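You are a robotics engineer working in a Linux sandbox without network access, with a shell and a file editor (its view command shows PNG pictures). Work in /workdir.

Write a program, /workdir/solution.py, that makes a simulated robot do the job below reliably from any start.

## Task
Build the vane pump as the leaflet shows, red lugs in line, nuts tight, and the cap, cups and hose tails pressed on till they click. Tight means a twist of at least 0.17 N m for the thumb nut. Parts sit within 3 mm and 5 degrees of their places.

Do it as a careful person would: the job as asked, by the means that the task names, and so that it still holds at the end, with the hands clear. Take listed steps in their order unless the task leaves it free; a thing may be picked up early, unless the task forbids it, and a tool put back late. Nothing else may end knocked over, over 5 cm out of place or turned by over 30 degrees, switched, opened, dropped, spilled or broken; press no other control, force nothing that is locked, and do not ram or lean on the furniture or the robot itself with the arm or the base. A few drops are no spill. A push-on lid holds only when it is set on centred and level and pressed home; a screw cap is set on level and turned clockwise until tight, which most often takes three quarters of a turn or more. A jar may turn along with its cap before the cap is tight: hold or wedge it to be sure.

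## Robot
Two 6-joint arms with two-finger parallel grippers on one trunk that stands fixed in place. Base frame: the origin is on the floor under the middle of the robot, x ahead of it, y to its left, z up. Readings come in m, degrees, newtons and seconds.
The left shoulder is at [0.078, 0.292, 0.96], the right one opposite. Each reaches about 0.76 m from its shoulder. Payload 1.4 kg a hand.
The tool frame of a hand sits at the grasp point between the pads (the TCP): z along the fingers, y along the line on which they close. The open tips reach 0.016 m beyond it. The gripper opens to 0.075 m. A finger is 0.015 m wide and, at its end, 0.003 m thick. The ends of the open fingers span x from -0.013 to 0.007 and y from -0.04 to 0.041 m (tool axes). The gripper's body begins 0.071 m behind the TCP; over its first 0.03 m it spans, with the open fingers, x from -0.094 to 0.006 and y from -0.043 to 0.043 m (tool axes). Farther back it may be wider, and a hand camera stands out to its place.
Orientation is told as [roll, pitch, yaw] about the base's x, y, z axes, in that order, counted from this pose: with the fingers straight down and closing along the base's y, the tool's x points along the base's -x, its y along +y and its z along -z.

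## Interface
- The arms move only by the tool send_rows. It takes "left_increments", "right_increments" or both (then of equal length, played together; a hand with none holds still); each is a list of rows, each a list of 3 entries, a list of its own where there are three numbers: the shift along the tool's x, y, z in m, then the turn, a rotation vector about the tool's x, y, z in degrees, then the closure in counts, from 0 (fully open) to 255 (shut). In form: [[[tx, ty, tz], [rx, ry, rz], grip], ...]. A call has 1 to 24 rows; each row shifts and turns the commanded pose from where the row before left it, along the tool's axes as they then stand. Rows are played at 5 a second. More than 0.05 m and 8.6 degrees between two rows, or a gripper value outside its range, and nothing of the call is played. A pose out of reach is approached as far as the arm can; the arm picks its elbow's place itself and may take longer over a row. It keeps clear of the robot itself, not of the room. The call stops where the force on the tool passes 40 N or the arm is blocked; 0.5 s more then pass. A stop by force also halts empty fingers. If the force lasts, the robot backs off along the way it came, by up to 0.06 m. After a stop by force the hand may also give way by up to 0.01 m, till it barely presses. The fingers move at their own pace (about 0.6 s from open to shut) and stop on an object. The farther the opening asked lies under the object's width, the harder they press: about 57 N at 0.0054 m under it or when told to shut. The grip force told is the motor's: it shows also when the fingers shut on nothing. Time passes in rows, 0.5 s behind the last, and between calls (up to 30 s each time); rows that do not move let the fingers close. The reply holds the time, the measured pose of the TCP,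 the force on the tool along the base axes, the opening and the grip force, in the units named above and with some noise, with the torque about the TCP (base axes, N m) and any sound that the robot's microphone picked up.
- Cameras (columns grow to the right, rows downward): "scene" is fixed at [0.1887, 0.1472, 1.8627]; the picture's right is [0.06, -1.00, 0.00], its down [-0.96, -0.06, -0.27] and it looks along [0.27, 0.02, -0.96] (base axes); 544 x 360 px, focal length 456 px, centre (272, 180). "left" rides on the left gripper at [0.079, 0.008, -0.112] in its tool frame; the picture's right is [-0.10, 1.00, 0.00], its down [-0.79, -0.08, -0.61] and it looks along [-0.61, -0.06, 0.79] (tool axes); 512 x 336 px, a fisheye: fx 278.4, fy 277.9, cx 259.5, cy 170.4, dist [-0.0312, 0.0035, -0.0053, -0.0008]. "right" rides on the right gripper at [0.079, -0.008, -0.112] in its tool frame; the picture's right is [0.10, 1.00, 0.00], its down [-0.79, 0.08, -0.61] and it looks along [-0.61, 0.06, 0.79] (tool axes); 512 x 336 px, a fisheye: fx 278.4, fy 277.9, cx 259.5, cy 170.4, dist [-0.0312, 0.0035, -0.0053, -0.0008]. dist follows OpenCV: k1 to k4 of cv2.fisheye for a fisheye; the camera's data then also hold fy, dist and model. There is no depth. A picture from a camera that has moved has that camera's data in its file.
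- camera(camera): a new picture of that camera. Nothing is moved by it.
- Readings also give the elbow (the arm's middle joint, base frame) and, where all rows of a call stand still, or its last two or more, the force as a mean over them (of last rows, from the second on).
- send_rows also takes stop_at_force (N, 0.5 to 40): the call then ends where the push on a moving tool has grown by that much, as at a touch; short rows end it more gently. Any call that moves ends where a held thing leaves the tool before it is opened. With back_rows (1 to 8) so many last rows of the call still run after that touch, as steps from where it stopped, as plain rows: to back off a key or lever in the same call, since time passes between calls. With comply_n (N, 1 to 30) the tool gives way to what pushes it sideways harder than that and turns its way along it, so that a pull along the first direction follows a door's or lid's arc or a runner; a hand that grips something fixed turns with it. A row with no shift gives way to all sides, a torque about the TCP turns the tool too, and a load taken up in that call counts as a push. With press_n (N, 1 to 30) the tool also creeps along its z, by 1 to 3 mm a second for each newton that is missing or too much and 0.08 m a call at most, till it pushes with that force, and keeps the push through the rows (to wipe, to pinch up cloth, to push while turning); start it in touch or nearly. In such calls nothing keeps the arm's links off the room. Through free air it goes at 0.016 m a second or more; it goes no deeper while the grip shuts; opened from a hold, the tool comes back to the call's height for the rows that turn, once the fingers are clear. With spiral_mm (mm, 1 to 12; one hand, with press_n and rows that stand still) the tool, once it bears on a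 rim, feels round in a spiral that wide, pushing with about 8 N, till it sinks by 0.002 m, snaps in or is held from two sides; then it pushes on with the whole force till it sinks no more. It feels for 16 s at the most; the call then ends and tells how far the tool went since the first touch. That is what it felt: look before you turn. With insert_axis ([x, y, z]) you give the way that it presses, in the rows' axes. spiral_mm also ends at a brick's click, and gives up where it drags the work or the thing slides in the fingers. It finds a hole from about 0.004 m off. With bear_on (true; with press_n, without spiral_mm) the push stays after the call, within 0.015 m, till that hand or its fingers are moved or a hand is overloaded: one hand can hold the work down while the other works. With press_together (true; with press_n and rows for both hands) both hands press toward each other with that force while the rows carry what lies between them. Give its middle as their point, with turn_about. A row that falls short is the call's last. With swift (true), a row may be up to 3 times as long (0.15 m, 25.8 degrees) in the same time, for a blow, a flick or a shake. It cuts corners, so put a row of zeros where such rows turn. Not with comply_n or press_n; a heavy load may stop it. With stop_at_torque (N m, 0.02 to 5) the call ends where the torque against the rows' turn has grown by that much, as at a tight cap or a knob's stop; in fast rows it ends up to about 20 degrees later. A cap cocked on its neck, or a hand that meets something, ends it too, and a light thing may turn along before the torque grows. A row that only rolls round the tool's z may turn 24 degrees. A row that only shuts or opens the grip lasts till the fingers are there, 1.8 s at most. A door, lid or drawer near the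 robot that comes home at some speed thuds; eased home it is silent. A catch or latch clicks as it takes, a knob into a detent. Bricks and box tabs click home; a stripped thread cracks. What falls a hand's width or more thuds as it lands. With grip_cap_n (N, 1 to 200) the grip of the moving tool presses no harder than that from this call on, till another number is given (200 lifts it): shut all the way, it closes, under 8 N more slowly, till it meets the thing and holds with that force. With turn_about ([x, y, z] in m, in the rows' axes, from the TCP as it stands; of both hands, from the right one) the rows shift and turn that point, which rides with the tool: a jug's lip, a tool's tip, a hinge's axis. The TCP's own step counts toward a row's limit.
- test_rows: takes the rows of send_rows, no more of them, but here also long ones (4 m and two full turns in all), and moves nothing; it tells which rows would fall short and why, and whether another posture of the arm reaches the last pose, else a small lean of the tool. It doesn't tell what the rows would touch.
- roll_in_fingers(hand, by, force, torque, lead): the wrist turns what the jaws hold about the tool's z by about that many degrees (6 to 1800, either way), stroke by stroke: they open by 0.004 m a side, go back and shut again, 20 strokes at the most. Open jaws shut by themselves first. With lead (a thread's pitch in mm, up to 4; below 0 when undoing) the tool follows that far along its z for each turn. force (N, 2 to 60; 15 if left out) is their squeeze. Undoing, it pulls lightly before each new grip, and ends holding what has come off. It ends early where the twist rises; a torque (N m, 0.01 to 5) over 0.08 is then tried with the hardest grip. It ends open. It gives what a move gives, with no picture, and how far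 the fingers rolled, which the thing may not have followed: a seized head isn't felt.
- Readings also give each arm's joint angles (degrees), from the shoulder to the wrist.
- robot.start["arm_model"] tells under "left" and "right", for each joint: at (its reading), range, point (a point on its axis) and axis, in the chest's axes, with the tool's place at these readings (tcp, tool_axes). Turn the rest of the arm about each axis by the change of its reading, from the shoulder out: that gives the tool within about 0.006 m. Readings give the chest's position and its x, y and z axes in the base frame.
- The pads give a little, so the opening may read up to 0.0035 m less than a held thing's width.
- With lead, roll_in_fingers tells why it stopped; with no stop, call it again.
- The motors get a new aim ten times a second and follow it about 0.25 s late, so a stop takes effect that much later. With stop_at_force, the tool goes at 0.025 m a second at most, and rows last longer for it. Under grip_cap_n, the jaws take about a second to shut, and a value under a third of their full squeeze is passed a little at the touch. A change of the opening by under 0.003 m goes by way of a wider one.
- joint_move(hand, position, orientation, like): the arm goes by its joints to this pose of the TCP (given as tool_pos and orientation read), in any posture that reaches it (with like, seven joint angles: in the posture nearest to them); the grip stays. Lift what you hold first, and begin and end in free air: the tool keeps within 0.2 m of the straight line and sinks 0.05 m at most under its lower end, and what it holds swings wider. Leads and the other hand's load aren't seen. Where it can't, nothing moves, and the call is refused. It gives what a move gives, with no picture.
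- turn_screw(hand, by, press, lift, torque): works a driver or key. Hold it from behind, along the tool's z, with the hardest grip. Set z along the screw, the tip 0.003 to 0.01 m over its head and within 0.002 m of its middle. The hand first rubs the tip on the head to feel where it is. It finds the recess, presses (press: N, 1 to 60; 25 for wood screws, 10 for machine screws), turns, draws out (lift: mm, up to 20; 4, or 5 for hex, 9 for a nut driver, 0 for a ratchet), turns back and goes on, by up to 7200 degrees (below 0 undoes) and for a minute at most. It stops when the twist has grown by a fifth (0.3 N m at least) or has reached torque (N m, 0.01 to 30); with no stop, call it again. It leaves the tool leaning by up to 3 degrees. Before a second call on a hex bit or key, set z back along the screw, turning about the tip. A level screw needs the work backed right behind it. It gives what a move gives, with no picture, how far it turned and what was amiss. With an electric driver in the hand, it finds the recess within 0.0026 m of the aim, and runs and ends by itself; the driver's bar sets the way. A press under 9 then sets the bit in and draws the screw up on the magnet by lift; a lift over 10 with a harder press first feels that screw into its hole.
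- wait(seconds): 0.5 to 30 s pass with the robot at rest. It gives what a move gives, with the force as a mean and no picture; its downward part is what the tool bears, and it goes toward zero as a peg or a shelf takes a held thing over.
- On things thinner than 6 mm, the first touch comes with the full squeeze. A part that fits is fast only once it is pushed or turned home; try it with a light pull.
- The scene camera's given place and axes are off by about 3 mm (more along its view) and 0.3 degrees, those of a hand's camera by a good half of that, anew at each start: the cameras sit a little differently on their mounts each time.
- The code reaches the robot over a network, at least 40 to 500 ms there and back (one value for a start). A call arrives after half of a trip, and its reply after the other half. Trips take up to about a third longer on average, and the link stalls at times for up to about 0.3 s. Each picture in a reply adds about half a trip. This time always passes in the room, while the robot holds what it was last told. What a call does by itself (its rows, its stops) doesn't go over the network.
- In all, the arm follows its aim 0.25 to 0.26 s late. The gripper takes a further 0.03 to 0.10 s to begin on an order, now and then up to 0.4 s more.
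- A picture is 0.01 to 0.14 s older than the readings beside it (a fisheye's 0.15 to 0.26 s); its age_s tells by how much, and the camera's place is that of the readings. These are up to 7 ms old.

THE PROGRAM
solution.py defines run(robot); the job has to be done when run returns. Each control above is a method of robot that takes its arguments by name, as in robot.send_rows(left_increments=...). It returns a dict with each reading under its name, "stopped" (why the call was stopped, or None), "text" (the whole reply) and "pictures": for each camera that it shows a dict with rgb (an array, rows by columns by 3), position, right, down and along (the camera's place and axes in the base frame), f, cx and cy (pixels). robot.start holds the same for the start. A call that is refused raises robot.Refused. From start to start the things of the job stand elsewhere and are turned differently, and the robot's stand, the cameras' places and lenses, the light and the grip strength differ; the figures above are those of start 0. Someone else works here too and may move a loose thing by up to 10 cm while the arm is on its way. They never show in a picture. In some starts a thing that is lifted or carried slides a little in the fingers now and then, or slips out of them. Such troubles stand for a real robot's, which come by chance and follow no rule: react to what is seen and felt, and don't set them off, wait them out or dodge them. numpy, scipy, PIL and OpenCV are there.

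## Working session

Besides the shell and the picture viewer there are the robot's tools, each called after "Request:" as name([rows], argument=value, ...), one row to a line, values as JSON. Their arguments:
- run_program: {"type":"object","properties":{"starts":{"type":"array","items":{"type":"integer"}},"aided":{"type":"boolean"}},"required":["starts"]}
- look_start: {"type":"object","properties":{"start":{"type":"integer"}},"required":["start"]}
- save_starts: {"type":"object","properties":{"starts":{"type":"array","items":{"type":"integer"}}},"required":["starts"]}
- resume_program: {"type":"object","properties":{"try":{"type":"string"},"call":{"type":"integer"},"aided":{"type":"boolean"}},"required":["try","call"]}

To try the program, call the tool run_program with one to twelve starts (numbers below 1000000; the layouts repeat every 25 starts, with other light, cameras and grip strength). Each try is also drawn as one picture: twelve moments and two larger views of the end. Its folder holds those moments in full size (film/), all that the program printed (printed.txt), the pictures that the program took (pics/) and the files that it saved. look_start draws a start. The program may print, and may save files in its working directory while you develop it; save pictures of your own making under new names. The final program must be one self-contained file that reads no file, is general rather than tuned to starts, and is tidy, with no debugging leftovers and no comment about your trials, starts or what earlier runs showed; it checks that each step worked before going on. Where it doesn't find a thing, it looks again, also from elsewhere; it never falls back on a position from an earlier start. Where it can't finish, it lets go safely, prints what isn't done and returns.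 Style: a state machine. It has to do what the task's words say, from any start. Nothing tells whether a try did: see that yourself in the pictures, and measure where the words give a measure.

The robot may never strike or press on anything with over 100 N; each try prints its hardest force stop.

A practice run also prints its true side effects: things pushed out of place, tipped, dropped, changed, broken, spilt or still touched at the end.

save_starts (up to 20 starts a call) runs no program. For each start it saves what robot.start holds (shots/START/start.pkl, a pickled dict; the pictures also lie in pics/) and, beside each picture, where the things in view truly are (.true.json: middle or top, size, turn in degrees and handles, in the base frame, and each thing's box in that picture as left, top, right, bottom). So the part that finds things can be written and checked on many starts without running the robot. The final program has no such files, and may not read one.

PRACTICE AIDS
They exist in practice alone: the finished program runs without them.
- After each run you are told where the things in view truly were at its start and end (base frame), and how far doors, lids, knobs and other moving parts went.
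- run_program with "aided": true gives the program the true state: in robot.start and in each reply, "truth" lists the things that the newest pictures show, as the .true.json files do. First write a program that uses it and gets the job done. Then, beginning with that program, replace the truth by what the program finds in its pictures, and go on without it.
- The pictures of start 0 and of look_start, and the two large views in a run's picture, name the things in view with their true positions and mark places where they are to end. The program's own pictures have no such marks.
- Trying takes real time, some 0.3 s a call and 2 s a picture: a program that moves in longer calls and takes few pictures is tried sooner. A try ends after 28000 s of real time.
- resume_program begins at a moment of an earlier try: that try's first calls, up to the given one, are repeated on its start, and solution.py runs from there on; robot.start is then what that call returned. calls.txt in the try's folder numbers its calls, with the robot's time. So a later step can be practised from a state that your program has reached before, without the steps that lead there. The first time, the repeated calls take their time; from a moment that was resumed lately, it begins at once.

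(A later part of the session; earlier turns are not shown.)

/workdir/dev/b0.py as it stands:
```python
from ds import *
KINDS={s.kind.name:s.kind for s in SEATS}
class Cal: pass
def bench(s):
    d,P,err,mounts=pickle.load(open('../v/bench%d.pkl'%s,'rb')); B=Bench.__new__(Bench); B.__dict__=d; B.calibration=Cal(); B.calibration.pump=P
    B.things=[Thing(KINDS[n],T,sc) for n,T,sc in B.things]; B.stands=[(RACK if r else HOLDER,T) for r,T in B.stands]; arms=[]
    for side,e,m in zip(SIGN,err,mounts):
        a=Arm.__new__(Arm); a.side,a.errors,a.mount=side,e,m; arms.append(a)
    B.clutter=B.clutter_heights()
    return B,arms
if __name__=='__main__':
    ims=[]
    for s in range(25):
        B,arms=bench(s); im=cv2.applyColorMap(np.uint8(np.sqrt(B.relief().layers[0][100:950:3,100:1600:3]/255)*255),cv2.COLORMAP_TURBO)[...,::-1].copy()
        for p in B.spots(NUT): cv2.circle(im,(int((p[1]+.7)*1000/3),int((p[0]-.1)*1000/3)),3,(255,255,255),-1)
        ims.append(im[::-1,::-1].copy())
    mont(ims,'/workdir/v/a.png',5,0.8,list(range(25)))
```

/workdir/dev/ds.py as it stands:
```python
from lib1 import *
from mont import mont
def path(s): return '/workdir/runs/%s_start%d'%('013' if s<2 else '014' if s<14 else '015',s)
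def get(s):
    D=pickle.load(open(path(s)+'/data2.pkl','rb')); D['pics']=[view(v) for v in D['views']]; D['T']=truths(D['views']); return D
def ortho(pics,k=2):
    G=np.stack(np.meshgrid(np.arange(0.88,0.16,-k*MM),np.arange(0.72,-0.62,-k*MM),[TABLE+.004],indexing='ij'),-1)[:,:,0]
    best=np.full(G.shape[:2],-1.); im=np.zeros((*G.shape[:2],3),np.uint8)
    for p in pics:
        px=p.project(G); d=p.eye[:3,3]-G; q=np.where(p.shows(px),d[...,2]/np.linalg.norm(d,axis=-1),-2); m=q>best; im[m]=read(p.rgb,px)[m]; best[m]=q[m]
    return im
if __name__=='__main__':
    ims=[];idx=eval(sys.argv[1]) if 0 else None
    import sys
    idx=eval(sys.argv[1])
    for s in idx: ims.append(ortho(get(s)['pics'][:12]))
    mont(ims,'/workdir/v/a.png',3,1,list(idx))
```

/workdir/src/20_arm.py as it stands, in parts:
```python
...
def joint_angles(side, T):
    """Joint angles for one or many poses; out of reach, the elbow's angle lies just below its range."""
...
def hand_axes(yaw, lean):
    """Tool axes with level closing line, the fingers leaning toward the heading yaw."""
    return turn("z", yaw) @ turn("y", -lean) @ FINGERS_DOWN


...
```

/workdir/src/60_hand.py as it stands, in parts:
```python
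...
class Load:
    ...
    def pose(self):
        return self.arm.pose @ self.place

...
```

```bash
cd /workdir; for s in 25 26 29 31 32 33 37 39 41 45 47 48; do echo "== $s $(wc -l < runs/045_start$s/log.txt)"; grep -n "Traceback\|interrupted\|BAD\|SEARCH\|!!" runs/045_start$s/log.txt | cut -c1-150 | head -14; done
```

```text
== 25 721
369:   !! ['stopped in row 5 (left hand): the torque grew by the amount asked; the commanded pose is now the measured one']
460:   !! ['stopped in row 4 (right hand): the torque grew by the amount asked; the commanded pose is now the measured one']
545:   !! ['stopped in row 13 (right hand): the torque grew by the amount asked; the commanded pose is now the measured one']
586:   check 0.07261805687797107 None False False BAD
603:   check -0.2800206449596887 3.6966594421048438 False False BAD
622:   check -0.2507877174664497 3.500053374936085 False False BAD
639:   check -0.3604330819481083 3.985461064391238 False False BAD
663:# SEARCH t 1455.0 call 658 cpu 59 rss 198
664:   SEARCH 7 of 8 gone ['ball bearing(544,96,101)r0/0.00'] new []
673:   check -0.37457799877915754 3.985461064391238 False False BAD
690:   check -0.29272629423549024 3.323221148415989 False False BAD
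702:# SEARCH t 1539.0 call 707 cpu 74 rss 198
703:   SEARCH 7 of 8 gone ['ball bearing(545,96,100)r0/0.00'] new []
706:# SEARCH t 1575.2 call 733 cpu 86 rss 198
== 26 481
93:   check None None False False BAD
404:   !! ['stops so far: 1, the hardest at 40 N', 'stopped in row 8 (left hand): the force on the tool passed its limit at 40 N (the readings are fro
405:CARRY was interrupted: stopped in row 8 (left hand): the force on the tool passed its limit at 40 N (the readings are from after the stop); the co
409:   !! ['stops so far: 2, the hardest at 40 N', 'stopped in row 5 (left hand): the force on the tool passed its limit at 40 N (the readings are fro
410:CARRY was interrupted: stopped in row 5 (left hand): the force on the tool passed its limit at 40 N (the readings are from after the stop); the co
414:   !! ['stops so far: 3, the hardest at 40 N', 'stopped in row 6 (left hand): the force on the tool passed its limit at 40 N (the readings are fro
415:CARRY was interrupted: stopped in row 6 (left hand): the force on the tool passed its limit at 40 N (the readings are from after the stop); the co
417:   !! ['stops so far: 4, the hardest at 40 N', 'stopped in row 5 (left hand): the force on the tool passed its limit at 40 N (the readings are fro
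418:RECOVER was interrupted: stopped in row 5 (left hand): the force on the tool passed its limit at 40 N (the readings are from after the stop); the 
420:   !! ['stops so far: 5, the hardest at 40 N', 'stopped in row 3 (left hand): the force on the tool passed its limit at 40 N (the readings are fro
421:RECOVER was interrupted: stopped in row 3 (left hand): the force on the tool passed its limit at 40 N (the readings are from after the stop); the 
423:   !! ['stops so far: 6, the hardest at 40 N', 'stopped in row 5 (left hand): the force on the tool passed its limit at 40 N (the readings are fro
424:RECOVER was interrupted: stopped in row 5 (left hand): the force on the tool passed its limit at 40 N (the readings are from after the stop); the 
426:# SEARCH t 660.9 call 370 cpu 51 rss 198
== 29 301
275:   !! ['stopped in row 18 (left hand): the held thing left the tool; the commanded pose is now the measured one']
276:CARRY was interrupted: stopped in row 18 (left hand): the held thing left the tool; the commanded pose is now the measured one
278:# SEARCH t 489.9 call 247 cpu 45 rss 200
279:   SEARCH 12 of 13 gone ['thumb nut(699,-341,14)r0/0.60'] new ['thumb nut(716,-344,13)r1/0.42']
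282:# SEARCH t 532.0 call 274 cpu 63 rss 200
283:   SEARCH 12 of 13 gone ['thumb nut(716,-344,13)r1/0.42'] new ['thumb nut(703,-344,12)r0/0.71']
286:# SEARCH t 590.5 call 299 cpu 79 rss 200
287:   SEARCH 12 of 13 gone [] new []
290:# SEARCH t 647.3 call 324 cpu 93 rss 200
291:   SEARCH 12 of 13 gone ['thumb nut(701,-343,13)r0/0.49'] new ['thumb nut(717,-344,13)r1/0.43']
294:# SEARCH t 701.5 call 349 cpu 112 rss 200
295:   SEARCH 12 of 13 gone ['thumb nut(717,-344,13)r1/0.43'] new ['thumb nut(703,-345,13)r0/0.70']
298:# SEARCH t 762.0 call 375 cpu 128 rss 200
== 31 738
415:   !! ['stopped in row 7 (right hand): the torque grew by the amount asked; the commanded pose is now the measured one']
479:   !! ['stopped in row 5 (left hand): the torque grew by the amount asked; the commanded pose is now the measured one']
553:   !! ['stopped in row 6 (right hand): the torque grew by the amount asked; the commanded pose is now the measured one']
599:   check 0.18894908877131744 None False False BAD
617:   check 0.20973455484696313 4.16795383234847 False False BAD
636:   check 0.19966957628281268 2.9781468041198966 False False BAD
653:   check 0.251800171775729 4.006356606396144 False False BAD
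680:# SEARCH t 1396.4 call 668 cpu 60 rss 198
681:   SEARCH 7 of 8 gone ['ball bearing(546,46,99)r0/0.00'] new []
690:   check 0.3268469266737295 4.006356606396144 False False BAD
707:   check 0.16673652578647058 3.669641113665967 False False BAD
719:# SEARCH t 1473.3 call 717 cpu 74 rss 198
720:   SEARCH 7 of 8 gone ['ball bearing(546,48,100)r0/0.00'] new []
723:# SEARCH t 1506.1 call 743 cpu 86 rss 198
== 32 69
46:# SEARCH t 140.1 call 71 cpu 33 rss 200
47:   SEARCH 14 of 19 gone ['filter cup(535,-157,19)r0/0.66', 'ball bearing(612,-140,3)r0/0.71', 'felt filter(656,-369,12)r0/0.69', 'blue hose tail(70
50:# SEARCH t 176.6 call 98 cpu 61 rss 200
51:   SEARCH 14 of 19 gone [] new []
54:# SEARCH t 239.5 call 124 cpu 88 rss 200
55:   SEARCH 15 of 19 gone [] new ['ball bearing(613,-140,3)r0/0.35']
58:# SEARCH t 300.8 call 150 cpu 112 rss 200
59:   SEARCH 14 of 19 gone ['ball bearing(613,-140,3)r0/0.35'] new []
62:# SEARCH t 359.9 call 176 cpu 140 rss 200
63:   SEARCH 14 of 19 gone [] new []
66:# SEARCH t 421.6 call 202 cpu 162 rss 200
== 33 528
33:   check None None False False BAD
83:   check None None False False BAD
101:   check -0.6989168982727278 3.2771312891756166 False False BAD
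== 37 693
8:# SEARCH t 108.0 call 44 cpu 33 rss 202
9:   SEARCH 20 of 20 gone [] new []
392:   !! ['stopped in row 4 (left hand): the torque grew by the amount asked; the commanded pose is now the measured one']
448:   !! ['stopped in row 4 (left hand): the torque grew by the amount asked; the commanded pose is now the measured one']
513:   !! ['stopped in row 6 (right hand): the torque grew by the amount asked; the commanded pose is now the measured one']
556:   check 0.18589856311124198 None False False BAD
575:   check -0.08251762880850944 3.764603521852594 False False BAD
593:   check 0.36551586510569223 3.9138221149894736 False False BAD
611:   check -0.1703298130449893 3.9011720074109135 False False BAD
634:# SEARCH t 1463.0 call 619 cpu 85 rss 202
635:   SEARCH 7 of 8 gone ['ball bearing(496,94,101)r0/0.00'] new []
644:   check -0.13459142958249792 3.9011720074109135 False False BAD
662:   check 0.44394991665019923 2.797471907905691 False False BAD
674:# SEARCH t 1550.2 call 669 cpu 98 rss 202
== 39 671
350:   !! ['stopped in row 14 (right hand): the torque grew by the amount asked; the commanded pose is now the measured one']
405:   !! ['stopped in row 4 (right hand): the torque grew by the amount asked; the commanded pose is now the measured one']
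464:   !! ['stopped in row 4 (right hand): the torque grew by the amount asked; the commanded pose is now the measured one']
508:   check 0.1974848577183108 None False False BAD
525:   check -0.15152254838191048 4.086379980387855 False False BAD
544:   check -0.2570177368830251 5.150611094605018 False False BAD
561:   check -0.2542678220576189 3.9731966441631794 False False BAD
593:   check -0.11571459166004328 None False False BAD
612:   check -0.11416148899434653 3.6867868727071818 False False BAD
641:# SEARCH t 1359.7 call 588 cpu 58 rss 201
642:   SEARCH 7 of 8 gone ['ball bearing(494,-4,99)r0/0.00'] new []
651:   check -0.19308107822657572 3.6867868727071818 False False BAD
668:   check -0.11476871152904522 3.5278746714368925 False False BAD
== 41 708
369:   !! ['stopped in row 5 (right hand): the torque grew by the amount asked; the commanded pose is now the measured one']
437:   !! ['stopped in row 6 (right hand): the torque grew by the amount asked; the commanded pose is now the measured one']
496:   !! ['stopped in row 4 (right hand): the torque grew by the amount asked; the commanded pose is now the measured one']
508:# SEARCH t 1337.2 call 516 cpu 57 rss 199
509:   SEARCH 8 of 8 gone [] new ['ball bearing(679,-393,2)r0/0.30']
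542:   check None None False False BAD
560:   check 1.6864018602996689 7.421152326302249 False False BAD
578:   check 0.5529630830052312 6.7725501524682485 False False BAD
597:   check 1.557705690314215 7.595816713299675 False False BAD
635:   check -0.0932620536479023 None False False BAD
653:   check -0.08725147531174482 3.9955932983997133 False False BAD
678:# SEARCH t 1607.2 call 667 cpu 78 rss 199
679:   SEARCH 7 of 8 gone ['ball bearing(547,-52,99)r0/0.00'] new []
688:   check -0.056050083547920515 3.9955932983997133 False False BAD
== 45 105
80:   !! ['stops so far: 1, the hardest at 40 N', 'stopped in row 8 (right hand): the force on the tool passed its limit at 40 N (the readings are fro
81:RELEASE was interrupted: stopped in row 8 (right hand): the force on the tool passed its limit at 40 N (the readings are from after the stop); the 
83:   !! ['stops so far: 2, the hardest at 40 N', 'stopped in row 8 (right hand): the force on the tool passed its limit at 40 N (the readings are fro
84:RECOVER was interrupted: stopped in row 8 (right hand): the force on the tool passed its limit at 40 N (the readings are from after the stop); the 
86:# SEARCH t 233.4 call 126 cpu 37 rss 198
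87:   !! ['stops so far: 3, the hardest at 40 N', 'stopped in row 3 (right hand): the force on the tool passed its limit at 40 N (the readings are fro
88:SEARCH was interrupted: stopped in row 3 (right hand): the force on the tool passed its limit at 40 N (the readings are from after the stop); the c
90:   !! ['stops so far: 4, the hardest at 40 N', 'stopped in row 8 (right hand): the force on the tool passed its limit at 40 N (the readings are fro
91:RECOVER was interrupted: stopped in row 8 (right hand): the force on the tool passed its limit at 40 N (the readings are from after the stop); the 
93:   !! ['stops so far: 5, the hardest at 40 N', 'stopped in row 8 (right hand): the force on the tool passed its limit at 40 N (the readings are fro
94:RECOVER was interrupted: stopped in row 8 (right hand): the force on the tool passed its limit at 40 N (the readings are from after the stop); the 
96:# SEARCH t 244.9 call 134 cpu 37 rss 198
97:   !! ['stops so far: 6, the hardest at 40 N', 'stopped in row 4 (right hand): the force on the tool passed its limit at 40 N (the readings are fro
98:SEARCH was interrupted: stopped in row 4 (right hand): the force on the tool passed its limit at 40 N (the readings are from after the stop); the c
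== 47 719
99:   check None None False False BAD
117:   check -0.39791558203028377 -10.65020217745194 False False BAD
118:# SEARCH t 251.7 call 138 cpu 38 rss 197
119:   SEARCH 18 of 19 gone [] new []
419:   !! ['stopped in row 13 (left hand): the torque grew by the amount asked; the commanded pose is now the measured one']
435:# SEARCH t 818.5 call 420 cpu 73 rss 197
436:   SEARCH 10 of 10 gone ['thumb nut(457,-291,11)r0/0.70'] new ['thumb nut(403,-307,11)r0/0.70']
517:   !! ['stopped in row 4 (right hand): the torque grew by the amount asked; the commanded pose is now the measured one']
== 48 774
34:   check None None False False BAD
51:   check None 2.7492028043093475 False False BAD
68:   check None 3.428783373276789 False False BAD
116:   check None None False False BAD
134:   check -0.5267901557255428 2.996508791902608 False False BAD
433:   !! ['stopped in row 4 (right hand): the torque grew by the amount asked; the commanded pose is now the measured one']
500:   !! ['stopped in row 11 (right hand): the torque grew by the amount asked; the commanded pose is now the measured one']
592:   !! ['stopped in row 7 (left hand): the torque grew by the amount asked; the commanded pose is now the measured one']
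635:   check -0.12362367432472432 None False False BAD
653:   check 0.48379637211937165 5.040838806032122 False False BAD
670:   check 0.4641598950231307 4.3689664059174405 False False BAD
687:   check -0.2222286767098458 4.8434380811308575 False False BAD
711:# SEARCH t 1601.5 call 657 cpu 62 rss 200
712:   SEARCH 5 of 8 gone ['filter cup(628,-267,19)r0/0.69', 'filter cup(605,-110,20)r0/0.65', 'felt filter(604,-453,13)r0/0.64', 'red hose tail(618,-
```

```bash
cd /workdir; cut -c1-220 runs/045_start45/log.txt | head -90
```

```text
# SURVEY t 0.0 call 0 cpu 0 rss 90
pump [497.   -2.3   0. ] 20 things
# CHOOSE t 68.1 call 41 cpu 35 rss 198
## 0 dowel pin right [1.2 0.  1.2 0. ] [ 7. 45. 91. 20. 87. -6.] at [ 533.4 -237.1  753.3] rest 0 
# APPROACH t 68.1 call 41 cpu 35 rss 198
   hover 0.56 0.59/61 [-0.   0.5 -1.1 -0.4] miss [-0.4  1.6  1.1]
     shot 0 hover
# GRASP t 105.2 call 44 cpu 35 rss 198
     settle [-1.5 -0.1  0.3]
     settle [-0.7  0.8  0.2]
   at 0.46/61 [ 0.  -0.2 -0.2 -0. ]
     shot 1 at
   closed 6.7 35.7 [-0.4  0.6  0.5]
   held 0.92/16 [-0.1 -0.2  0.  -1.5  0.3 -0.9] 0.94/16 [-0.2 -1.1  0.  -0.5  0.2 -2.6]
     shot 2 held
# CARRY t 113.4 call 51 cpu 36 rss 198
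   goal lift 0.0 True [1.2 1.2] slide 1.8
# INSERT t 118.0 call 52 cpu 36 rss 198
   held 0.65/16 [-0.1 -0.1  0.  -0.1  0.2 -0. ] 0.67/16 [-0.2 -0.5  0.  -0.1  0.2 -0. ]
   pump 0.78/600 [0.2 0.1 0.3 0.8 2.3 1. ]
     shot 3 over
   way ['2.0@90', '2.1@-90', '2.5@45'] [37. 67. 33. 57. 92.  8.]
     hover [-1.  -0.8 -0.1]
   try (0, 0) [-4.2 -1.2 -0.8] [ 5.5 -2.9 -2.7] [ 0.1 -3.9 -2.7  0.1 -0.2 -0.3]
     hover [-0.6  1.   2.9]
     settle [1.4 1.3 6.4]
     settle [-1.1 -0.8 -5.6]
   try (-2, 0) [-5.5 -2.9 -2.4] [ 4.7 -3.1 -2.6] [-0.2 -4.7 -3.   0.1  0.2 -0.5]
     hover [-1.6  0.3  9.7]
     settle [1.9 1.7 2.8]
     settle [-3.3 -1.5 -4.6]
   try (0, 2.5) [-4.7  0.8 -1.3] [10.8 -0.1 -2.3] [10.8 -0.1 -2.3  6.8 -0.5 -0.5]
     hover [-1.5 -0.1 -3.7]
     settle [-1.2  0.2 -2. ]
     settle [1.2 1.4 8.2]
   try (0, -2.5) [-4.4 -3.7 -3. ] [10.2 -4.7 -3.3] [ 3.6 -6.7 -3.2 -0.3 -0.4 -0.5]
# CARRY t 154.9 call 75 cpu 36 rss 198
   goal lift 0.0 True [1.2 1.2] slide 1.9
# INSERT t 157.6 call 77 cpu 36 rss 198
   held 0.95/16 [-0.  -0.   0.   0.   0.  -0.1] 0.98/15 [ 0.1  2.4 -0.   0.3 -0.1 -2.1]
   pump 0.80/525 [-0.1  0.2  0.3  0.2  2.1 -1.1]
     shot 4 over
   way ['2.0@90', '2.1@-90', '2.5@45'] [37. 65. 33. 57. 92.  8.]
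     hover [ 0.4  0.3 -5.1]
     settle [-0.9 -0.7 -4.1]
     settle [-0.2  0.3  2.8]
   try (0, 0) [-4.1  4.2 -0.1] [ 8.8  3.7 -1. ] [ 3.   4.9 -1.2 -0.4  0.4  0.3]
     hover [ 0.5  1.7 -0.2]
     settle [ 0.3  0.5 -4.3]
     settle [-2.1 -3.  -3.4]
   try (-2, 0) [-5.   3.4  0.4] [ 9.5  3.  -0.7] [ 9.5  3.  -0.7  7.1  0.6  0.4]
     hover [-0.4  1.5 -2.1]
     settle [-0.3 -0.   4.2]
     settle [-0.7 -0.5 -5.3]
   try (0, 2.5) [-3.9  7.9  0.9] [ 9.9  5.1 -1.1] [ 3.5  7.8 -1.1 -0.6  0.2  0.6]
     hover [-0.1  7.6 -3.8]
     settle [ 1.8 -0.3  4.6]
     settle [-0.1  1.2  1.5]
   try (0, -2.5) [-4.5 -0.1  0.3] [12.1  1.7 -0.4] [12.1  1.7 -0.4  6.8  0.7  0.7]
# CARRY t 194.9 call 101 cpu 37 rss 198
   goal lift 0.0 True [1.2 1.2] slide 1.9
# INSERT t 197.4 call 103 cpu 37 rss 198
   held 0.85/16 [-0.  -0.1  0.  -0.1  0.  -0.1] 0.86/15 [ 0.   2.3 -0.   0.3 -0.  -2.2]
   pump 0.78/558 [ 0.1  0.2  0.1  2.  -0.3 -0.3]
     shot 5 over
   way ['2.0@90', '2.1@-90', '2.5@45'] [37. 66. 33. 56. 92.  8.]
     hover [ 1.1 -1.1 -5.2]
     settle [-0.9  0.3  5.3]
     settle [-0.6 -0.5 -5.4]
   try (0, 0) [-4.2 -4.   0.1] [10.6 -2.8 -1. ] [10.6 -2.8 -1.   6.7 -0.4 -0.4]
     hover [ 0.1 -0.2  3.5]
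     settle [-0.6 -0.3 -1.1]
   try (-2, 0) [-5.8  0.9  1. ] [ 9.4 -2.  -1.1] [ 9.4 -2.  -1.1  6.9 -0.7 -0.5]
     hover [0.2 1.8 8.1]
     settle [0.8 0.8 2. ]
     settle [-1.1 -0.6 -3.8]
   try (0, 2.5) [-4.2  1.5 -1.9] [ 3.2  2.  -2. ] [ -1.7   0.5 -12.3   0.2   0.1  -0.6]
# RELEASE t 222.5 call 119 cpu 37 rss 198
   release [-1.7  0.5 -0.5  0.2  0.1 -0.6] h 1.5
   !! ['stops so far: 1, the hardest at 40 N', 'stopped in row 8 (right hand): the force on the tool passed its limit at 40 N (the readings are from after the stop); the commanded pose is now the me']
RELEASE was interrupted: stopped in row 8 (right hand): the force on the tool passed its limit at 40 N (the readings are from after the stop); the commanded pose is now the measured one
# RECOVER t 227.9 call 123 cpu 37 rss 198
   !! ['stops so far: 2, the hardest at 40 N', 'stopped in row 8 (right hand): the force on the tool passed its limit at 40 N (the readings are from after the stop); the commanded pose is now the me']
RECOVER was interrupted: stopped in row 8 (right hand): the force on the tool passed its limit at 40 N (the readings are from after the stop); the commanded pose is now the measured one
# RECOVER t 231.2 call 125 cpu 37 rss 198
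# SEARCH t 233.4 call 126 cpu 37 rss 198
   !! ['stops so far: 3, the hardest at 40 N', 'stopped in row 3 (right hand): the force on the tool passed its limit at 40 N (the readings are from after the stop); the commanded pose is now the me']
SEARCH was interrupted: stopped in row 3 (right hand): the force on the tool passed its limit at 40 N (the readings are from after the stop); the commanded pose is now the measured one
# RECOVER t 236.5 call 129 cpu 37 rss 198
   !! ['stops so far: 4, the hardest at 40 N', 'stopped in row 8 (right hand): the force on the tool passed its limit at 40 N (the readings are from after the stop); the commanded pose is now the me']
```

```bash
cd /workdir; sed -n 385,410p runs/045_start26/log.txt | cut -c1-220; echo; sed -n 1,5p runs/045_start32/log.txt | cut -c1-200; sed -n 36,50p runs/045_start32/log.txt | cut -c1-600
```

```text
     shot 56 over
   way ['1.8@-9', '100.0@-119'] [ 26.  67.  27.  71.  62. -61.]
     hover [-1.7 -0.8  0.4]
     settle [ 3.7 -1.5  3.9]
     settle [1.1 0.1 2.5]
   try (0, 0) [ 3.7  0.3 -5.6] [ 14.    0.6 -12.7] [ 14.    0.6 -12.7   5.4   0.6   0.3]
     hover [-2.6 -1.   2.6]
     settle [ 0.6  0.2 -0.2]
   try (-2, 0) [ 1.1  0.5 -7. ] [13.2  2.  -9.1] [13.2  2.  -9.1  5.3  0.3  0.4]
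     hover [-1.7 -0.9  1.7]
     settle [-1.1  0.3 -1.9]
     settle [ 2.5 -1.5  6.5]
   try (0, 2.5) [-1.6  3.  -6.1] [ 13.7   1.3 -13.1] [ 13.7   1.3 -13.1   5.6   0.6  -0.2]
     hover [-1.6  0.3  3.9]
     settle [-2.4  0.5  0.1]
     settle [ 1.9 -1.2  2.4]
   try (0, -2.5) [-0.7 -2.6 -6.4] [11.4 -1.  -6.5] [11.4 -1.  -6.5  6.1  0.2  0.2]
# CARRY t 631.1 call 351 cpu 51 rss 198
   goal lift 13.0 True [5.3 5.3] slide 0.7
   !! ['stops so far: 1, the hardest at 40 N', 'stopped in row 8 (left hand): the force on the tool passed its limit at 40 N (the readings are from after the stop); the commanded pose is now the mea']
CARRY was interrupted: stopped in row 8 (left hand): the force on the tool passed its limit at 40 N (the readings are from after the stop); the commanded pose is now the measured one
# RECOVER t 635.8 call 354 cpu 51 rss 198
# CARRY t 637.7 call 355 cpu 51 rss 198
   goal lift 13.0 True [5.3 5.3] slide 0.7
   !! ['stops so far: 2, the hardest at 40 N', 'stopped in row 5 (left hand): the force on the tool passed its limit at 40 N (the readings are from after the stop); the commanded pose is now the mea']
CARRY was interrupted: stopped in row 5 (left hand): the force on the tool passed its limit at 40 N (the readings are from after the stop); the commanded pose is now the measured one

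# SURVEY t 0.0 call 0 cpu 0 rss 90
pump [499.7  -2.9   0.2] 20 things
# CHOOSE t 67.9 call 41 cpu 31 rss 200
## 0 dowel pin right [1.6 0.3 1.3 0. ] [  4.  41. 103.  10.  94.   2.] at [ 515.6 -275.4  754. ] rest 0 
# APPROACH t 67.9 call 41 cpu 31 rss 200
# CHOOSE t 131.4 call 64 cpu 33 rss 200
## 1 dowel pin right [2.  0.7 1.3 0. ] [15. 67. 55. 21. 92. -1.] at [ 649.3 -139.   753.6] rest 0 
# APPROACH t 131.4 call 64 cpu 33 rss 200
   hover 0.58 0.62/61 [-0.  10.8  4.1  2.7] miss [-3.9 -3.8 -7.1]
     shot 5 hover
# CHOOSE t 136.9 call 68 cpu 33 rss 200
## 1 dowel pin right [2.2 0.9 1.3 0. ] [16. 71. 47. 25. 92. -0.] at [ 660.1 -134.9  756.3] rest 0 
# APPROACH t 136.9 call 68 cpu 33 rss 200
   hover 0.19 0.45/61 [-0.  -1.5  1.9  0.6] miss [ 1.  -0.4  0.8]
     shot 6 hover
# SEARCH t 140.1 call 71 cpu 33 rss 200
   SEARCH 14 of 19 gone ['filter cup(535,-157,19)r0/0.66', 'ball bearing(612,-140,3)r0/0.71', 'felt filter(656,-369,12)r0/0.69', 'blue hose tail(700,-324,25)r0/0.53', 'dowel pin(660,-134,16)r0/0.75'] new []
   truth [('dowel pin', [517.0, -278.0, 787.0], 0), ('dowel pin', [525.0, 35.0, 839.0], 2), ('dowel pin', [521.0, 30.0, 803.0], 6), ('dowel pin', [525.0, 34.0, 810.0], 8), ('dowel pin', [525.0, 34.0, 806.0], 8), ('dowel pin', [520.0, 30.0, 801.0], 8), ('dowel pin', [650.0, -142.0, 754.0], 0), ('dowel pin', [521.0, 31.0, 794.0], 0)]
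# CHOOSE t 176.6 call 98 cpu 61 rss 200
# SEARCH t 176.6 call 98 cpu 61 rss 200
```

```bash
cd /workdir; awk '/^11[6-9] |^12[0-9] /{p=1} /^130 /{p=0} p' runs/045_start45/trace.txt | grep -v "^left\|^chest\|^$\|right_grasp\|right_elbow\|right_orient\|gripper_width" | cut -c1-200 | head -120
```

```text
116 send_rows {'right_increments': 3}
time: 217.3
right_tool_pos: [0.5204, 0.0459, 0.8328]
right_wrist_force: [5.3, 4.3, -0.9]
right_mean force: [6.58, 4.9, -0.63]
right_wrist_torque: [-0.05, 0.0, -0.02]
right_joint angles: [34.2, 69.9, 0.0, 29.9, 56.5, 82.8, 8.1]
right joints allow a turn about the tool's z of: [110.0, -130.0]
117 send_rows {'right_increments': 6}
time: 219.2
right_tool_pos: [0.5207, 0.046, 0.8287]
right_wrist_force: [6.1, 3.8, 1.8]
right_wrist_torque: [-0.04, 0.09, -0.06]
right_joint angles: [34.2, 69.8, 0.0, 31.0, 55.5, 82.8, 8.1]
right joints allow a turn about the tool's z of: [110.0, -130.0]
118 send_rows {'right_increments': 5}
time: 220.8
right_tool_pos: [0.5254, 0.0403, 0.8286]
right_wrist_force: [-6.1, -1.4, 3.3]
right_wrist_torque: [0.04, 0.05, -0.05]
right_joint angles: [33.6, 69.1, 0.0, 32.4, 54.5, 83.2, 7.5]
right joints allow a turn about the tool's z of: [110.0, -120.0]
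119 send_rows {'right_increments': 5}
time: 222.5
right_tool_pos: [0.5188, 0.0477, 0.8181]
right_wrist_force: [4.8, 3.3, 1.8]
right_wrist_torque: [0.02, 0.05, 0.02]
right_joint angles: [36.9, 69.5, 0.0, 33.6, 53.4, 91.2, 8.0]
right joints allow a turn about the tool's z of: [110.0, -130.0]
120 send_rows {'right_increments': 1}
time: 223.4
right_tool_pos: [0.5204, 0.0484, 0.8206]
right_wrist_force: [2.4, 2.5, -0.2]
right_wrist_torque: [0.01, 0.05, -0.01]
right_joint angles: [36.9, 70.0, 0.0, 32.0, 54.2, 91.2, 8.0]
right joints allow a turn about the tool's z of: [110.0, -130.0]
121 send_rows {'right_increments': 1}
time: 224.4
right_tool_pos: [0.5204, 0.0482, 0.8223]
right_wrist_force: [-4.7, -3.3, -0.2]
right_mean force: [-4.16, -3.12, 0.27]
right_wrist_torque: [-0.01, -0.03, 0.01]
right_joint angles: [36.8, 69.9, 0.0, 31.9, 54.4, 91.1, 8.0]
right joints allow a turn about the tool's z of: [110.0, -130.0]
122 send_rows {'right_increments': 8}
time: 227.1
right_tool_pos: [0.5085, 0.0396, 0.8218]
right_wrist_force: [-1.9, -0.6, -0.9]
right_mean force: [-25.13, -18.59, -8.15]
right_wrist_torque: [0.01, 0.0, -0.01]
right_joint angles: [36.9, 70.4, 0.0, 30.3, 59.1, 91.2, 7.8]
right joints allow a turn about the tool's z of: [110.0, -130.0]
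stops so far: 1, the hardest at 40 N
stopped in row 8 (right hand): the force on the tool passed its limit at 40 N (the readings are from after the stop); the commanded pose is now the measured one
123 joint_move {'hand': 'right', 'position': [0.5083147600216715, 0.039391399026472804, 0.8210910071216586], 'orientation': [1.6593531689708738, -20.064205658760084, 28.507384759342333], 'like': [36.9
time: 227.9
right_tool_pos: [0.5099, 0.0407, 0.8171]
right_wrist_force: [4.0, 3.8, 0.4]
right_wrist_torque: [-0.02, 0.0, 0.0]
right_joint angles: [36.9, 71.5, 0.0, 29.2, 59.2, 91.1, 7.9]
stops so far: 1, the hardest at 40 N
124 send_rows {'right_increments': 8}
time: 230.3
right_tool_pos: [0.5103, 0.0406, 0.8211]
right_wrist_force: [-1.5, -0.1, -1.6]
right_mean force: [-23.74, -18.77, -9.9]
right_wrist_torque: [0.02, 0.0, -0.01]
right_joint angles: [36.9, 70.3, 0.0, 30.5, 58.4, 91.2, 7.4]
right joints allow a turn about the tool's z of: [110.0, -130.0]
stops so far: 2, the hardest at 40 N
stopped in row 8 (right hand): the force on the tool passed its limit at 40 N (the readings are from after the stop); the commanded pose is now the measured one
125 joint_move {'hand': 'right', 'position': [0.5101168824992101, 0.04039293222606516, 0.8203863943166085], 'orientation': [1.5602692038889965, -20.563941374181816, 28.907240861961256], 'like': [36.9,
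time: 231.2
right_tool_pos: [0.5168, 0.0457, 0.832]
right_wrist_force: [1.1, 0.4, 0.3]
right_wrist_torque: [0.0, -0.07, 0.0]
right_joint angles: [36.9, 70.4, 0.0, 28.3, 58.5, 91.2, 7.4]
stops so far: 2, the hardest at 40 N
126 send_rows {'right_increments': 8}
time: 233.4
right_tool_pos: [0.5033, 0.0342, 0.8634]
right_wrist_force: [5.0, 3.5, -0.1]
right_mean force: [4.75, 3.76, 0.35]
right_wrist_torque: [-0.03, 0.04, 0.0]
right_joint angles: [36.8, 67.2, 0.0, 27.1, 65.2, 91.2, 7.3]
right joints allow a turn about the tool's z of: [110.0, -130.0]
stops so far: 2, the hardest at 40 N
127 joint_move {'hand': 'right', 'position': [0.5020698260611026, 0.034354277667859104, 0.870140866514276], 'orientation': [1.5275832577752193, -20.345264436280306, 28.91866348108286], 'like': [36.8, 
time: 234.2
right_tool_pos: [0.5027, 0.0346, 0.8722]
right_wrist_force: [-3.4, -2.0, -1.8]
right_wrist_torque: [0.1, -0.16, 0.02]
right_joint angles: [36.8, 66.1, 0.0, 27.3, 65.6, 91.2, 7.3]
stops so far: 2, the hardest at 40 N
128 send_rows {'right_increments': 3}
time: 235.6
right_tool_pos: [0.5047, 0.0364, 0.8693]
right_wrist_force: [3.4, 2.8, -0.7]
right_wrist_torque: [0.02, -0.03, -0.03]
right_joint angles: [36.9, 64.6, 0.0, 31.1, 62.3, 91.2, 7.2]
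right joints allow a turn about the tool's z of: [110.0, -130.0]
stops so far: 3, the hardest at 40 N
stopped in row 3 (right hand): the force on the tool passed its limit at 40 N (the readings are from after the stop); the commanded pose is now the measured one
129 joint_move {'hand': 'right', 'position': [0.5048541012921942, 0.03645278471233848, 0.8696636197161507], 'orientation': [1.68019433259614, -21.88386044780403, 29.200924659762393], 'like': [36.9, 64
time: 236.5
right_tool_pos: [0.5009, 0.0337, 0.849]
right_wrist_force: [6.2, 4.8, 0.1]
right_wrist_torque: [-0.02, 0.03, 0.0]
right_joint angles: [36.9, 67.6, 0.0, 29.4, 63.7, 91.2, 7.1]
stops so far: 3, the hardest at 40 N
```

```bash
cd /workdir; cat > dev/g1.py <<'EOF'
import re,sys,glob,collections,numpy as np
rows=[]
for f in sorted(glob.glob('/workdir/runs/%s_start*/log.txt'%sys.argv[1])):
    s=f.split('start')[1].split('/')[0]; cur=None; name=None
    for l in open(f):
        if l.startswith('##'): w=l.split(); name=w[1]+' '+w[2]+' '+w[3]; side='L' if ' left ' in l else 'R'
        if l.startswith('   way'):
            q=[float(x) for x in l.split('] [')[-1].strip(' []\n').split()]
            cur=dict(s=s,name=name,side=side,q=q,way=re.findall(r"'(.*?)'",l)[0],tries=0,settle=0,sinks=0); rows.append(cur)
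        elif l.startswith('#'):
            if cur: cur['next']=l.split()[1]
            cur=None
        elif cur:
            if l.startswith('   try'): cur['tries']+=1
            if l.startswith('     settle'): cur['settle']+=1
            if l.startswith('   sink'): cur['sinks']+=1
by=collections.defaultdict(list)
for r in rows: by[r['name']].append(r)
for n in sorted(by,key=lambda n:int(n.split()[0])):
    print(n,' '.join('%s%s:q%d,l%d,t%d%s'%(r['s'],r['side'],r['q'][2],180-sum(r['q'][1:4]),r['tries'],'' if r.get('next') in('RELEASE','PRESS') else 'X') for r in by[n]))
for a,b in((0,35),(35,42),(42,50),(50,60),(60,75),(75,200)):
    R=[r for r in rows if a<=r['q'][2]<b]
    if R: print(a,b,len(R),'tries %.2f settle/try %.2f'%(np.mean([r['tries'] for r in R]),sum(r['settle'] for r in R)/sum(r['tries'] for r in R)))
EOF
python dev/g1.py 045
```

```text
0 dowel pin 25L:q52,l22,t1 26L:q45,l24,t1 29R:q40,l27,t2 31L:q46,l18,t4X 31L:q67,l30,t1 32R:q37,l23,t1 33L:q95,l30,t1 37L:q55,l8,t1 39R:q46,l27,t1 41R:q41,l28,t1 45R:q33,l23,t4X 45R:q33,l25,t4X 45R:q33,l25,t3 47L:q56,l23,t1 48L:q51,l20,t1
1 dowel pin 25R:q46,l41,t1 26R:q58,l35,t1 29R:q67,l32,t1 31R:q44,l33,t1 33R:q92,l26,t1 37R:q62,l36,t1 39R:q62,l24,t1 41R:q78,l32,t1 47R:q55,l41,t4 48R:q36,l15,t1
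2 slotted rotor 25L:q61,l24,t1 26L:q56,l30,t1 29L:q41,l33,t1 31L:q53,l26,t1 33L:q83,l29,t1 37L:q83,l27,t1 39L:q44,l17,t1 41R:q50,l23,t1 47L:q63,l26,t1 48L:q66,l30,t1
3 cylinder ring 25L:q49,l22,t1 26L:q37,l25,t1 29L:q56,l36,t1 31L:q59,l30,t1 33L:q63,l20,t1 37L:q52,l15,t2 39L:q51,l19,t1 41L:q47,l39,t1 47L:q51,l22,t1 48L:q36,l3,t1
4 carbon vane 25L:q26,l19,t1 26L:q51,l31,t2 29R:q51,l29,t1 31L:q47,l29,t1 33L:q59,l17,t1 37L:q64,l20,t1 39L:q55,l26,t1 41R:q48,l25,t1 47L:q32,l20,t1 48L:q57,l27,t1
5 carbon vane 25L:q46,l10,t1 26L:q45,l17,t1 29L:q33,l24,t1 31L:q37,l13,t1 33L:q66,l13,t4X 33L:q70,l14,t4X 33L:q68,l13,t4X 33L:q70,l12,t4X 33L:q69,l14,t4X 33L:q69,l14,t4X 33L:q68,l13,t4X 33L:q70,l13,t4X 33L:q70,l14,t0X 37L:q68,l10,t1 39L:q42,l11,t2 41L:q33,l24,t1 47L:q40,l9,t1 48L:q44,l13,t1
6 carbon vane 25L:q63,l19,t1 26L:q52,l22,t1 29L:q50,l31,t1 31L:q48,l18,t1 37L:q83,l19,t1 39L:q55,l17,t1 41L:q56,l33,t1 47L:q64,l21,t1 48L:q56,l19,t1
7 carbon vane 25L:q38,l13,t1 26L:q28,l16,t4X 26L:q27,l15,t4X 31R:q38,l25,t1 37L:q60,l12,t1 39R:q65,l19,t1 41R:q32,l9,t1 47L:q41,l14,t1 48L:q46,l21,t1
8 end plate 25L:q56,l14,t1 31L:q60,l31,t1 37L:q52,l3,t1 39L:q58,l24,t1 41L:q49,l37,t1 47L:q90,l42,t1 48L:q69,l32,t1
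9 thumb nut 25L:q38,l26,t1 31R:q48,l45,t1 37L:q45,l17,t1 39R:q52,l31,t1 41R:q49,l31,t1 47L:q39,l27,t1 48R:q29,l23,t1
10 thumb nut 25R:q42,l45,t1 31L:q52,l18,t1 37L:q81,l16,t1 39R:q40,l21,t1 41R:q54,l25,t1 47R:q42,l42,t1 48R:q53,l21,t1
11 thumb nut 25R:q85,l52,t1 31R:q56,l31,t1 37R:q56,l29,t1 39R:q68,l22,t1 41R:q48,l14,t1 47R:q72,l44,t4X 47R:q72,l44,t4X 47R:q72,l44,t4X 47L:q47,l20,t4X 47L:q47,l21,t4X 47L:q46,l20,t4X 47L:q45,l21,t4X 47L:q46,l20,t0X 48L:q107,l58,t1
12 ball bearing 25R:q62,l49,t1 31R:q67,l42,t1 37R:q89,l57,t1 39R:q52,l23,t1 39R:q52,l23,t1 41R:q83,l37,t1 41R:q61,l27,t2 48L:q70,l31,t1
0 35 11 tries 2.27 settle/try 1.56
35 42 15 tries 1.07 settle/try 1.19
42 50 28 tries 1.54 settle/try 1.40
50 60 35 tries 1.14 settle/try 1.43
60 75 33 tries 2.00 settle/try 1.50
75 200 12 tries 1.00 settle/try 0.83
```

```bash
cd /workdir; cat dev/load.py dev/b2.py; cat > dev/g2.py <<'EOF'
from load import *
for h in (0.81,0.84,0.87):
  print('z',h)
  for d in (0.45,0.5,0.55,0.58,0.61,0.64,0.68,0.72):
    print('%.2f'%d,' '.join('%4.0f'%joint_angles('left',pose([0.06+d,0.3,h],hand_axes(0,l)))[2] for l in range(0,61,10)))
EOF
cd dev; python g2.py
```

```text
import glob,sys,types
def load(upto="89"):
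    m=types.ModuleType('sol'); sys.modules['sol']=m
    for f in sorted(glob.glob('/workdir/src/*.py')):
        if f.split('/')[-1][:2]<=upto: exec(compile(open(f).read(),f,'exec'),m.__dict__)
    return m
load()
from b0 import *
import sys
def short(k): return k.name.split()[-1 if 'tail' not in k.name else 0][:3]
for s in eval(sys.argv[1]):
    B,arms=bench(s); out=[]; t0=time.time(); J=Job.__new__(Job); J.arms,J.bench=arms,B
    for seat in SEATS:
        for n in range(5):
            J.route=Route(arms,B,seat); own=B.things_of(seat.kind); st=J.route.start(own) or J.clearing_pick(own); R=J.route
            if st is None:
                t=own[0]; out.append('%s:NONE(%d,%d;seat %.1f)'%(short(seat.kind),*(t.middle[:2]*1e3),R.direct.min())); B.things.remove(t); break
            t,a,tool,w=st.thing,st.arm,st.tool,st.width; note=R.note; B.things.remove(t); R.relief=B.relief(); lean=math.degrees(math.atan2(-tool[2,0],-tool[2,2]))
            L=Load.__new__(Load); L.arm,L.place,L.width=a,inverse(tool)@t.pose,w
            d=R.destination(L,np.inf if st.makeshift else 0)
            if d is None: out.append('%s:NODEST'%short(t.kind)); break
            if note[0]>6.5 or not d[2] or n: out.append('%s%s%d[%.1f+%.1f]%s'%(short(t.kind),a.side[0].upper(),lean,note[1],R.note[1],'' if d[2] else '>'))
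            if d[2] and seat.hold=='thread':
                S=Spanner(a,R.relief,d.pose[:3,3],6); out.append('(%d:%d)'%(S.lean,S.first-S.last))
            if d[2]: break
            B.things.append(Thing(t.kind,d[0]))
        try:
            a,tool=fingertip_hold(arms,B.relief(),seat.kind,B.pump@seat.place); lean=math.degrees(math.atan2(-tool[2,0],-tool[2,2]))
            if abs(lean-20)>1: out.append('push-%s%d'%(short(seat.kind),lean))
        except Interrupted: out.append('NOPUSH-'+short(seat.kind))
        B.fitted.append(seat)
    print(s,'%.0fs'%(time.time()-t0),' '.join(out),flush=True)
z 0.81Traceback (most recent call last):
  File "/workdir/dev/g2.py", line 5, in <module>
    print('%.2f'%d,' '.join('%4.0f'%joint_angles('left',pose([0.06+d,0.3,h],hand_axes(0,l)))[2] for l in range(0,61,10)))
                   ~~~~~~~~^^^^^^^^^^^^^^^^^^^^^^^^^^^^^^^^^^^^^^^^^^^^^^^^^^^^^^^^^^^^^^^^^^^^^^^^^^^^^^^^^^^^^^^^^^^^^
  File "/workdir/dev/g2.py", line 5, in <genexpr>
    print('%.2f'%d,' '.join('%4.0f'%joint_angles('left',pose([0.06+d,0.3,h],hand_axes(0,l)))[2] for l in range(0,61,10)))
                                    ^^^^^^^^^^^^
NameError: name 'joint_angles' is not defined
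```

```bash
cd /workdir/dev; sed -i 's/from load import \*/import load; from sol import */' g2.py; python g2.py; cat b0.py
```

```text
z 0.81
0.45   55   76   92  106  118  129  137
0.50   22   50   73   90  104  115  124
0.55   22   22   45   70   87  100  110
0.58   22   22   22   54   75   90  101
0.61   22   22   22   24   61   79   91
0.64   22   22   22   22   40   65   79
0.68   22   22   22   22   22   37   60
0.72   22   22   22   22   22   22   25
z 0.84
0.45   51   73   90  104  116  127  137
0.50   22   45   70   88  102  114  124
0.55   22   22   39   67   85   99  110
0.58   22   22   22   50   73   89  100
0.61   22   22   22   22   58   77   90
0.64   22   22   22   22   35   63   79
0.68   22   22   22   22   22   33   60
0.72   22   22   22   22   22   22   22
z 0.87
0.45   45   69   86  101  114  125  135
0.50   22   37   66   84   99  112  122
0.55   22   22   29   63   82   97  108
0.58   22   22   22   44   70   86   99
0.61   22   22   22   22   54   75   89
0.64   22   22   22   22   25   60   77
0.68   22   22   22   22   22   25   58
0.72   22   22   22   22   22   22   22
from ds import *
KINDS={s.kind.name:s.kind for s in SEATS}
class Cal: pass
def bench(s):
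    d,P,err,mounts=pickle.load(open('../v/bench%d.pkl'%s,'rb')); B=Bench.__new__(Bench); B.__dict__=d; B.calibration=Cal(); B.calibration.pump=P
    B.things=[Thing(KINDS[n],T,sc) for n,T,sc in B.things]; B.stands=[(RACK if r else HOLDER,T) for r,T in B.stands]; arms=[]
    for side,e,m in zip(SIGN,err,mounts):
        a=Arm.__new__(Arm); a.side,a.errors,a.mount=side,e,m; arms.append(a)
    B.clutter=B.clutter_heights()
    return B,arms
if __name__=='__main__':
    ims=[]
    for s in range(25):
        B,arms=bench(s); im=cv2.applyColorMap(np.uint8(np.sqrt(B.relief().layers[0][100:950:3,100:1600:3]/255)*255),cv2.COLORMAP_TURBO)[...,::-1].copy()
        for p in B.spots(NUT): cv2.circle(im,(int((p[1]+.7)*1000/3),int((p[0]-.1)*1000/3)),3,(255,255,255),-1)
        ims.append(im[::-1,::-1].copy())
    mont(ims,'/workdir/v/a.png',5,0.8,list(range(25)))
```

```bash
cd /workdir; grep -n "^##" runs/045_start33/log.txt | cut -c1-160; awk '/^## 5/{c++} c==1' runs/045_start33/log.txt | head -75 | cut -c1-170
```

```text
4:## 0 dowel pin left [2.  0.7 1.3 0. ] [28. 66. 57. 15. 87. -2.] at [612.3   3.1 753.2] rest 0 
53:## 1 dowel pin right [2.  0.7 1.3 0. ] [-0. 65. 60. 18. 89.  2.] at [ 667.1 -299.   753.9] rest 0 
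122:## 2 slotted rotor left [2. 1. 1. 0.] [ 24.  15. 144.   8.  61. -65.] at [288.4 146.9 756.6] rest 0 
157:## 3 cylinder ring left [2.7 1.1 1.6 0. ] [ 15.  45.  92.  47. 108. 102.] at [503.7 205.  753.2] rest 0 
191:## 4 carbon vane left [4.1 0.7 3.5 0. ] [ -4.  13. 143.   5.  94.  13.] at [335.3 314.8 763. ] rest 0 
225:## 5 carbon vane left [3.8 0.1 3.7 0. ] [  1.  19. 132.  19.  92.  19.] at [346.  284.7 762.9] rest 0 
251:## 5 carbon vane left [3.7 0.  3.7 0. ] [ 39.  21. 133.   5.  86.  -6.] at [311.3  96.1 754.5] rest 0 
303:## 5 carbon vane left [3.7 0.  3.7 0. ] [ 39.  20. 134.   5.  86.  -6.] at [308.3  97.7 754.5] rest 0 
427:## 5 carbon vane left [3.7 0.  3.7 0. ] [ 39.  21. 132.   5.  86.  -6.] at [313.1  93.4 754.5] rest 0 
## 5 carbon vane left [3.8 0.1 3.7 0. ] [  1.  19. 132.  19.  92.  19.] at [346.  284.7 762.9] rest 0 
# APPROACH t 339.4 call 199 cpu 39 rss 201
   hover 0.72 0.78/59 [0.4 2.1 0.7 0.5] miss [ 0.3 -1.   1. ]
     shot 31 hover
# GRASP t 344.9 call 202 cpu 39 rss 201
     settle [-1.5 -0.9  0. ]
     settle [-0.4 -0.5 -0.2]
   at 0.65/58 [ 0.8 -0.1  0.3  0.6]
     shot 32 at
   closed 4.1 33.6 [-0.4 -1.  -0.6]
   held 0.90/19 [ 0.1 -0.  -0.4 -0.2 -0.2 -0.1] 0.91/19 [ 0.2 -0.4 -0.4 -0.2 -0.2  0. ]
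     shot 33 held
# CARRY t 353.8 call 209 cpu 39 rss 201
   goal lift 14.9 True [3.8 3.8] slide 0.3
# INSERT t 358.4 call 210 cpu 39 rss 201
   held 0.41/20 [-0.1  0.1  0.8  0.3  0.3  0.2] 0.64/31 [-0.4  0.6  1.2  1.8  0.4  9. ]
   pump 0.68/646 [-0.4  0.1 -0.2 -0.   1.3 -0.5]
     shot 34 over
# CARRY t 358.4 call 211 cpu 40 rss 201
   goal lift 0.0 False [7.8 2.9] slide 9.1
# SET_DOWN t 363.6 call 212 cpu 40 rss 201
   held 0.40/31 [ 0.2  0.  -1.   0.1 -0.3 -0. ] 0.47/27 [ 0.3  0.1 -0.9 -0.5 -0.3 -3. ]
     shot 35 down
     settle [ 0.4 -0.7  0.9]
   down [-1.   0.9 -3.4]
# CHOOSE t 370.4 call 218 cpu 40 rss 201
```

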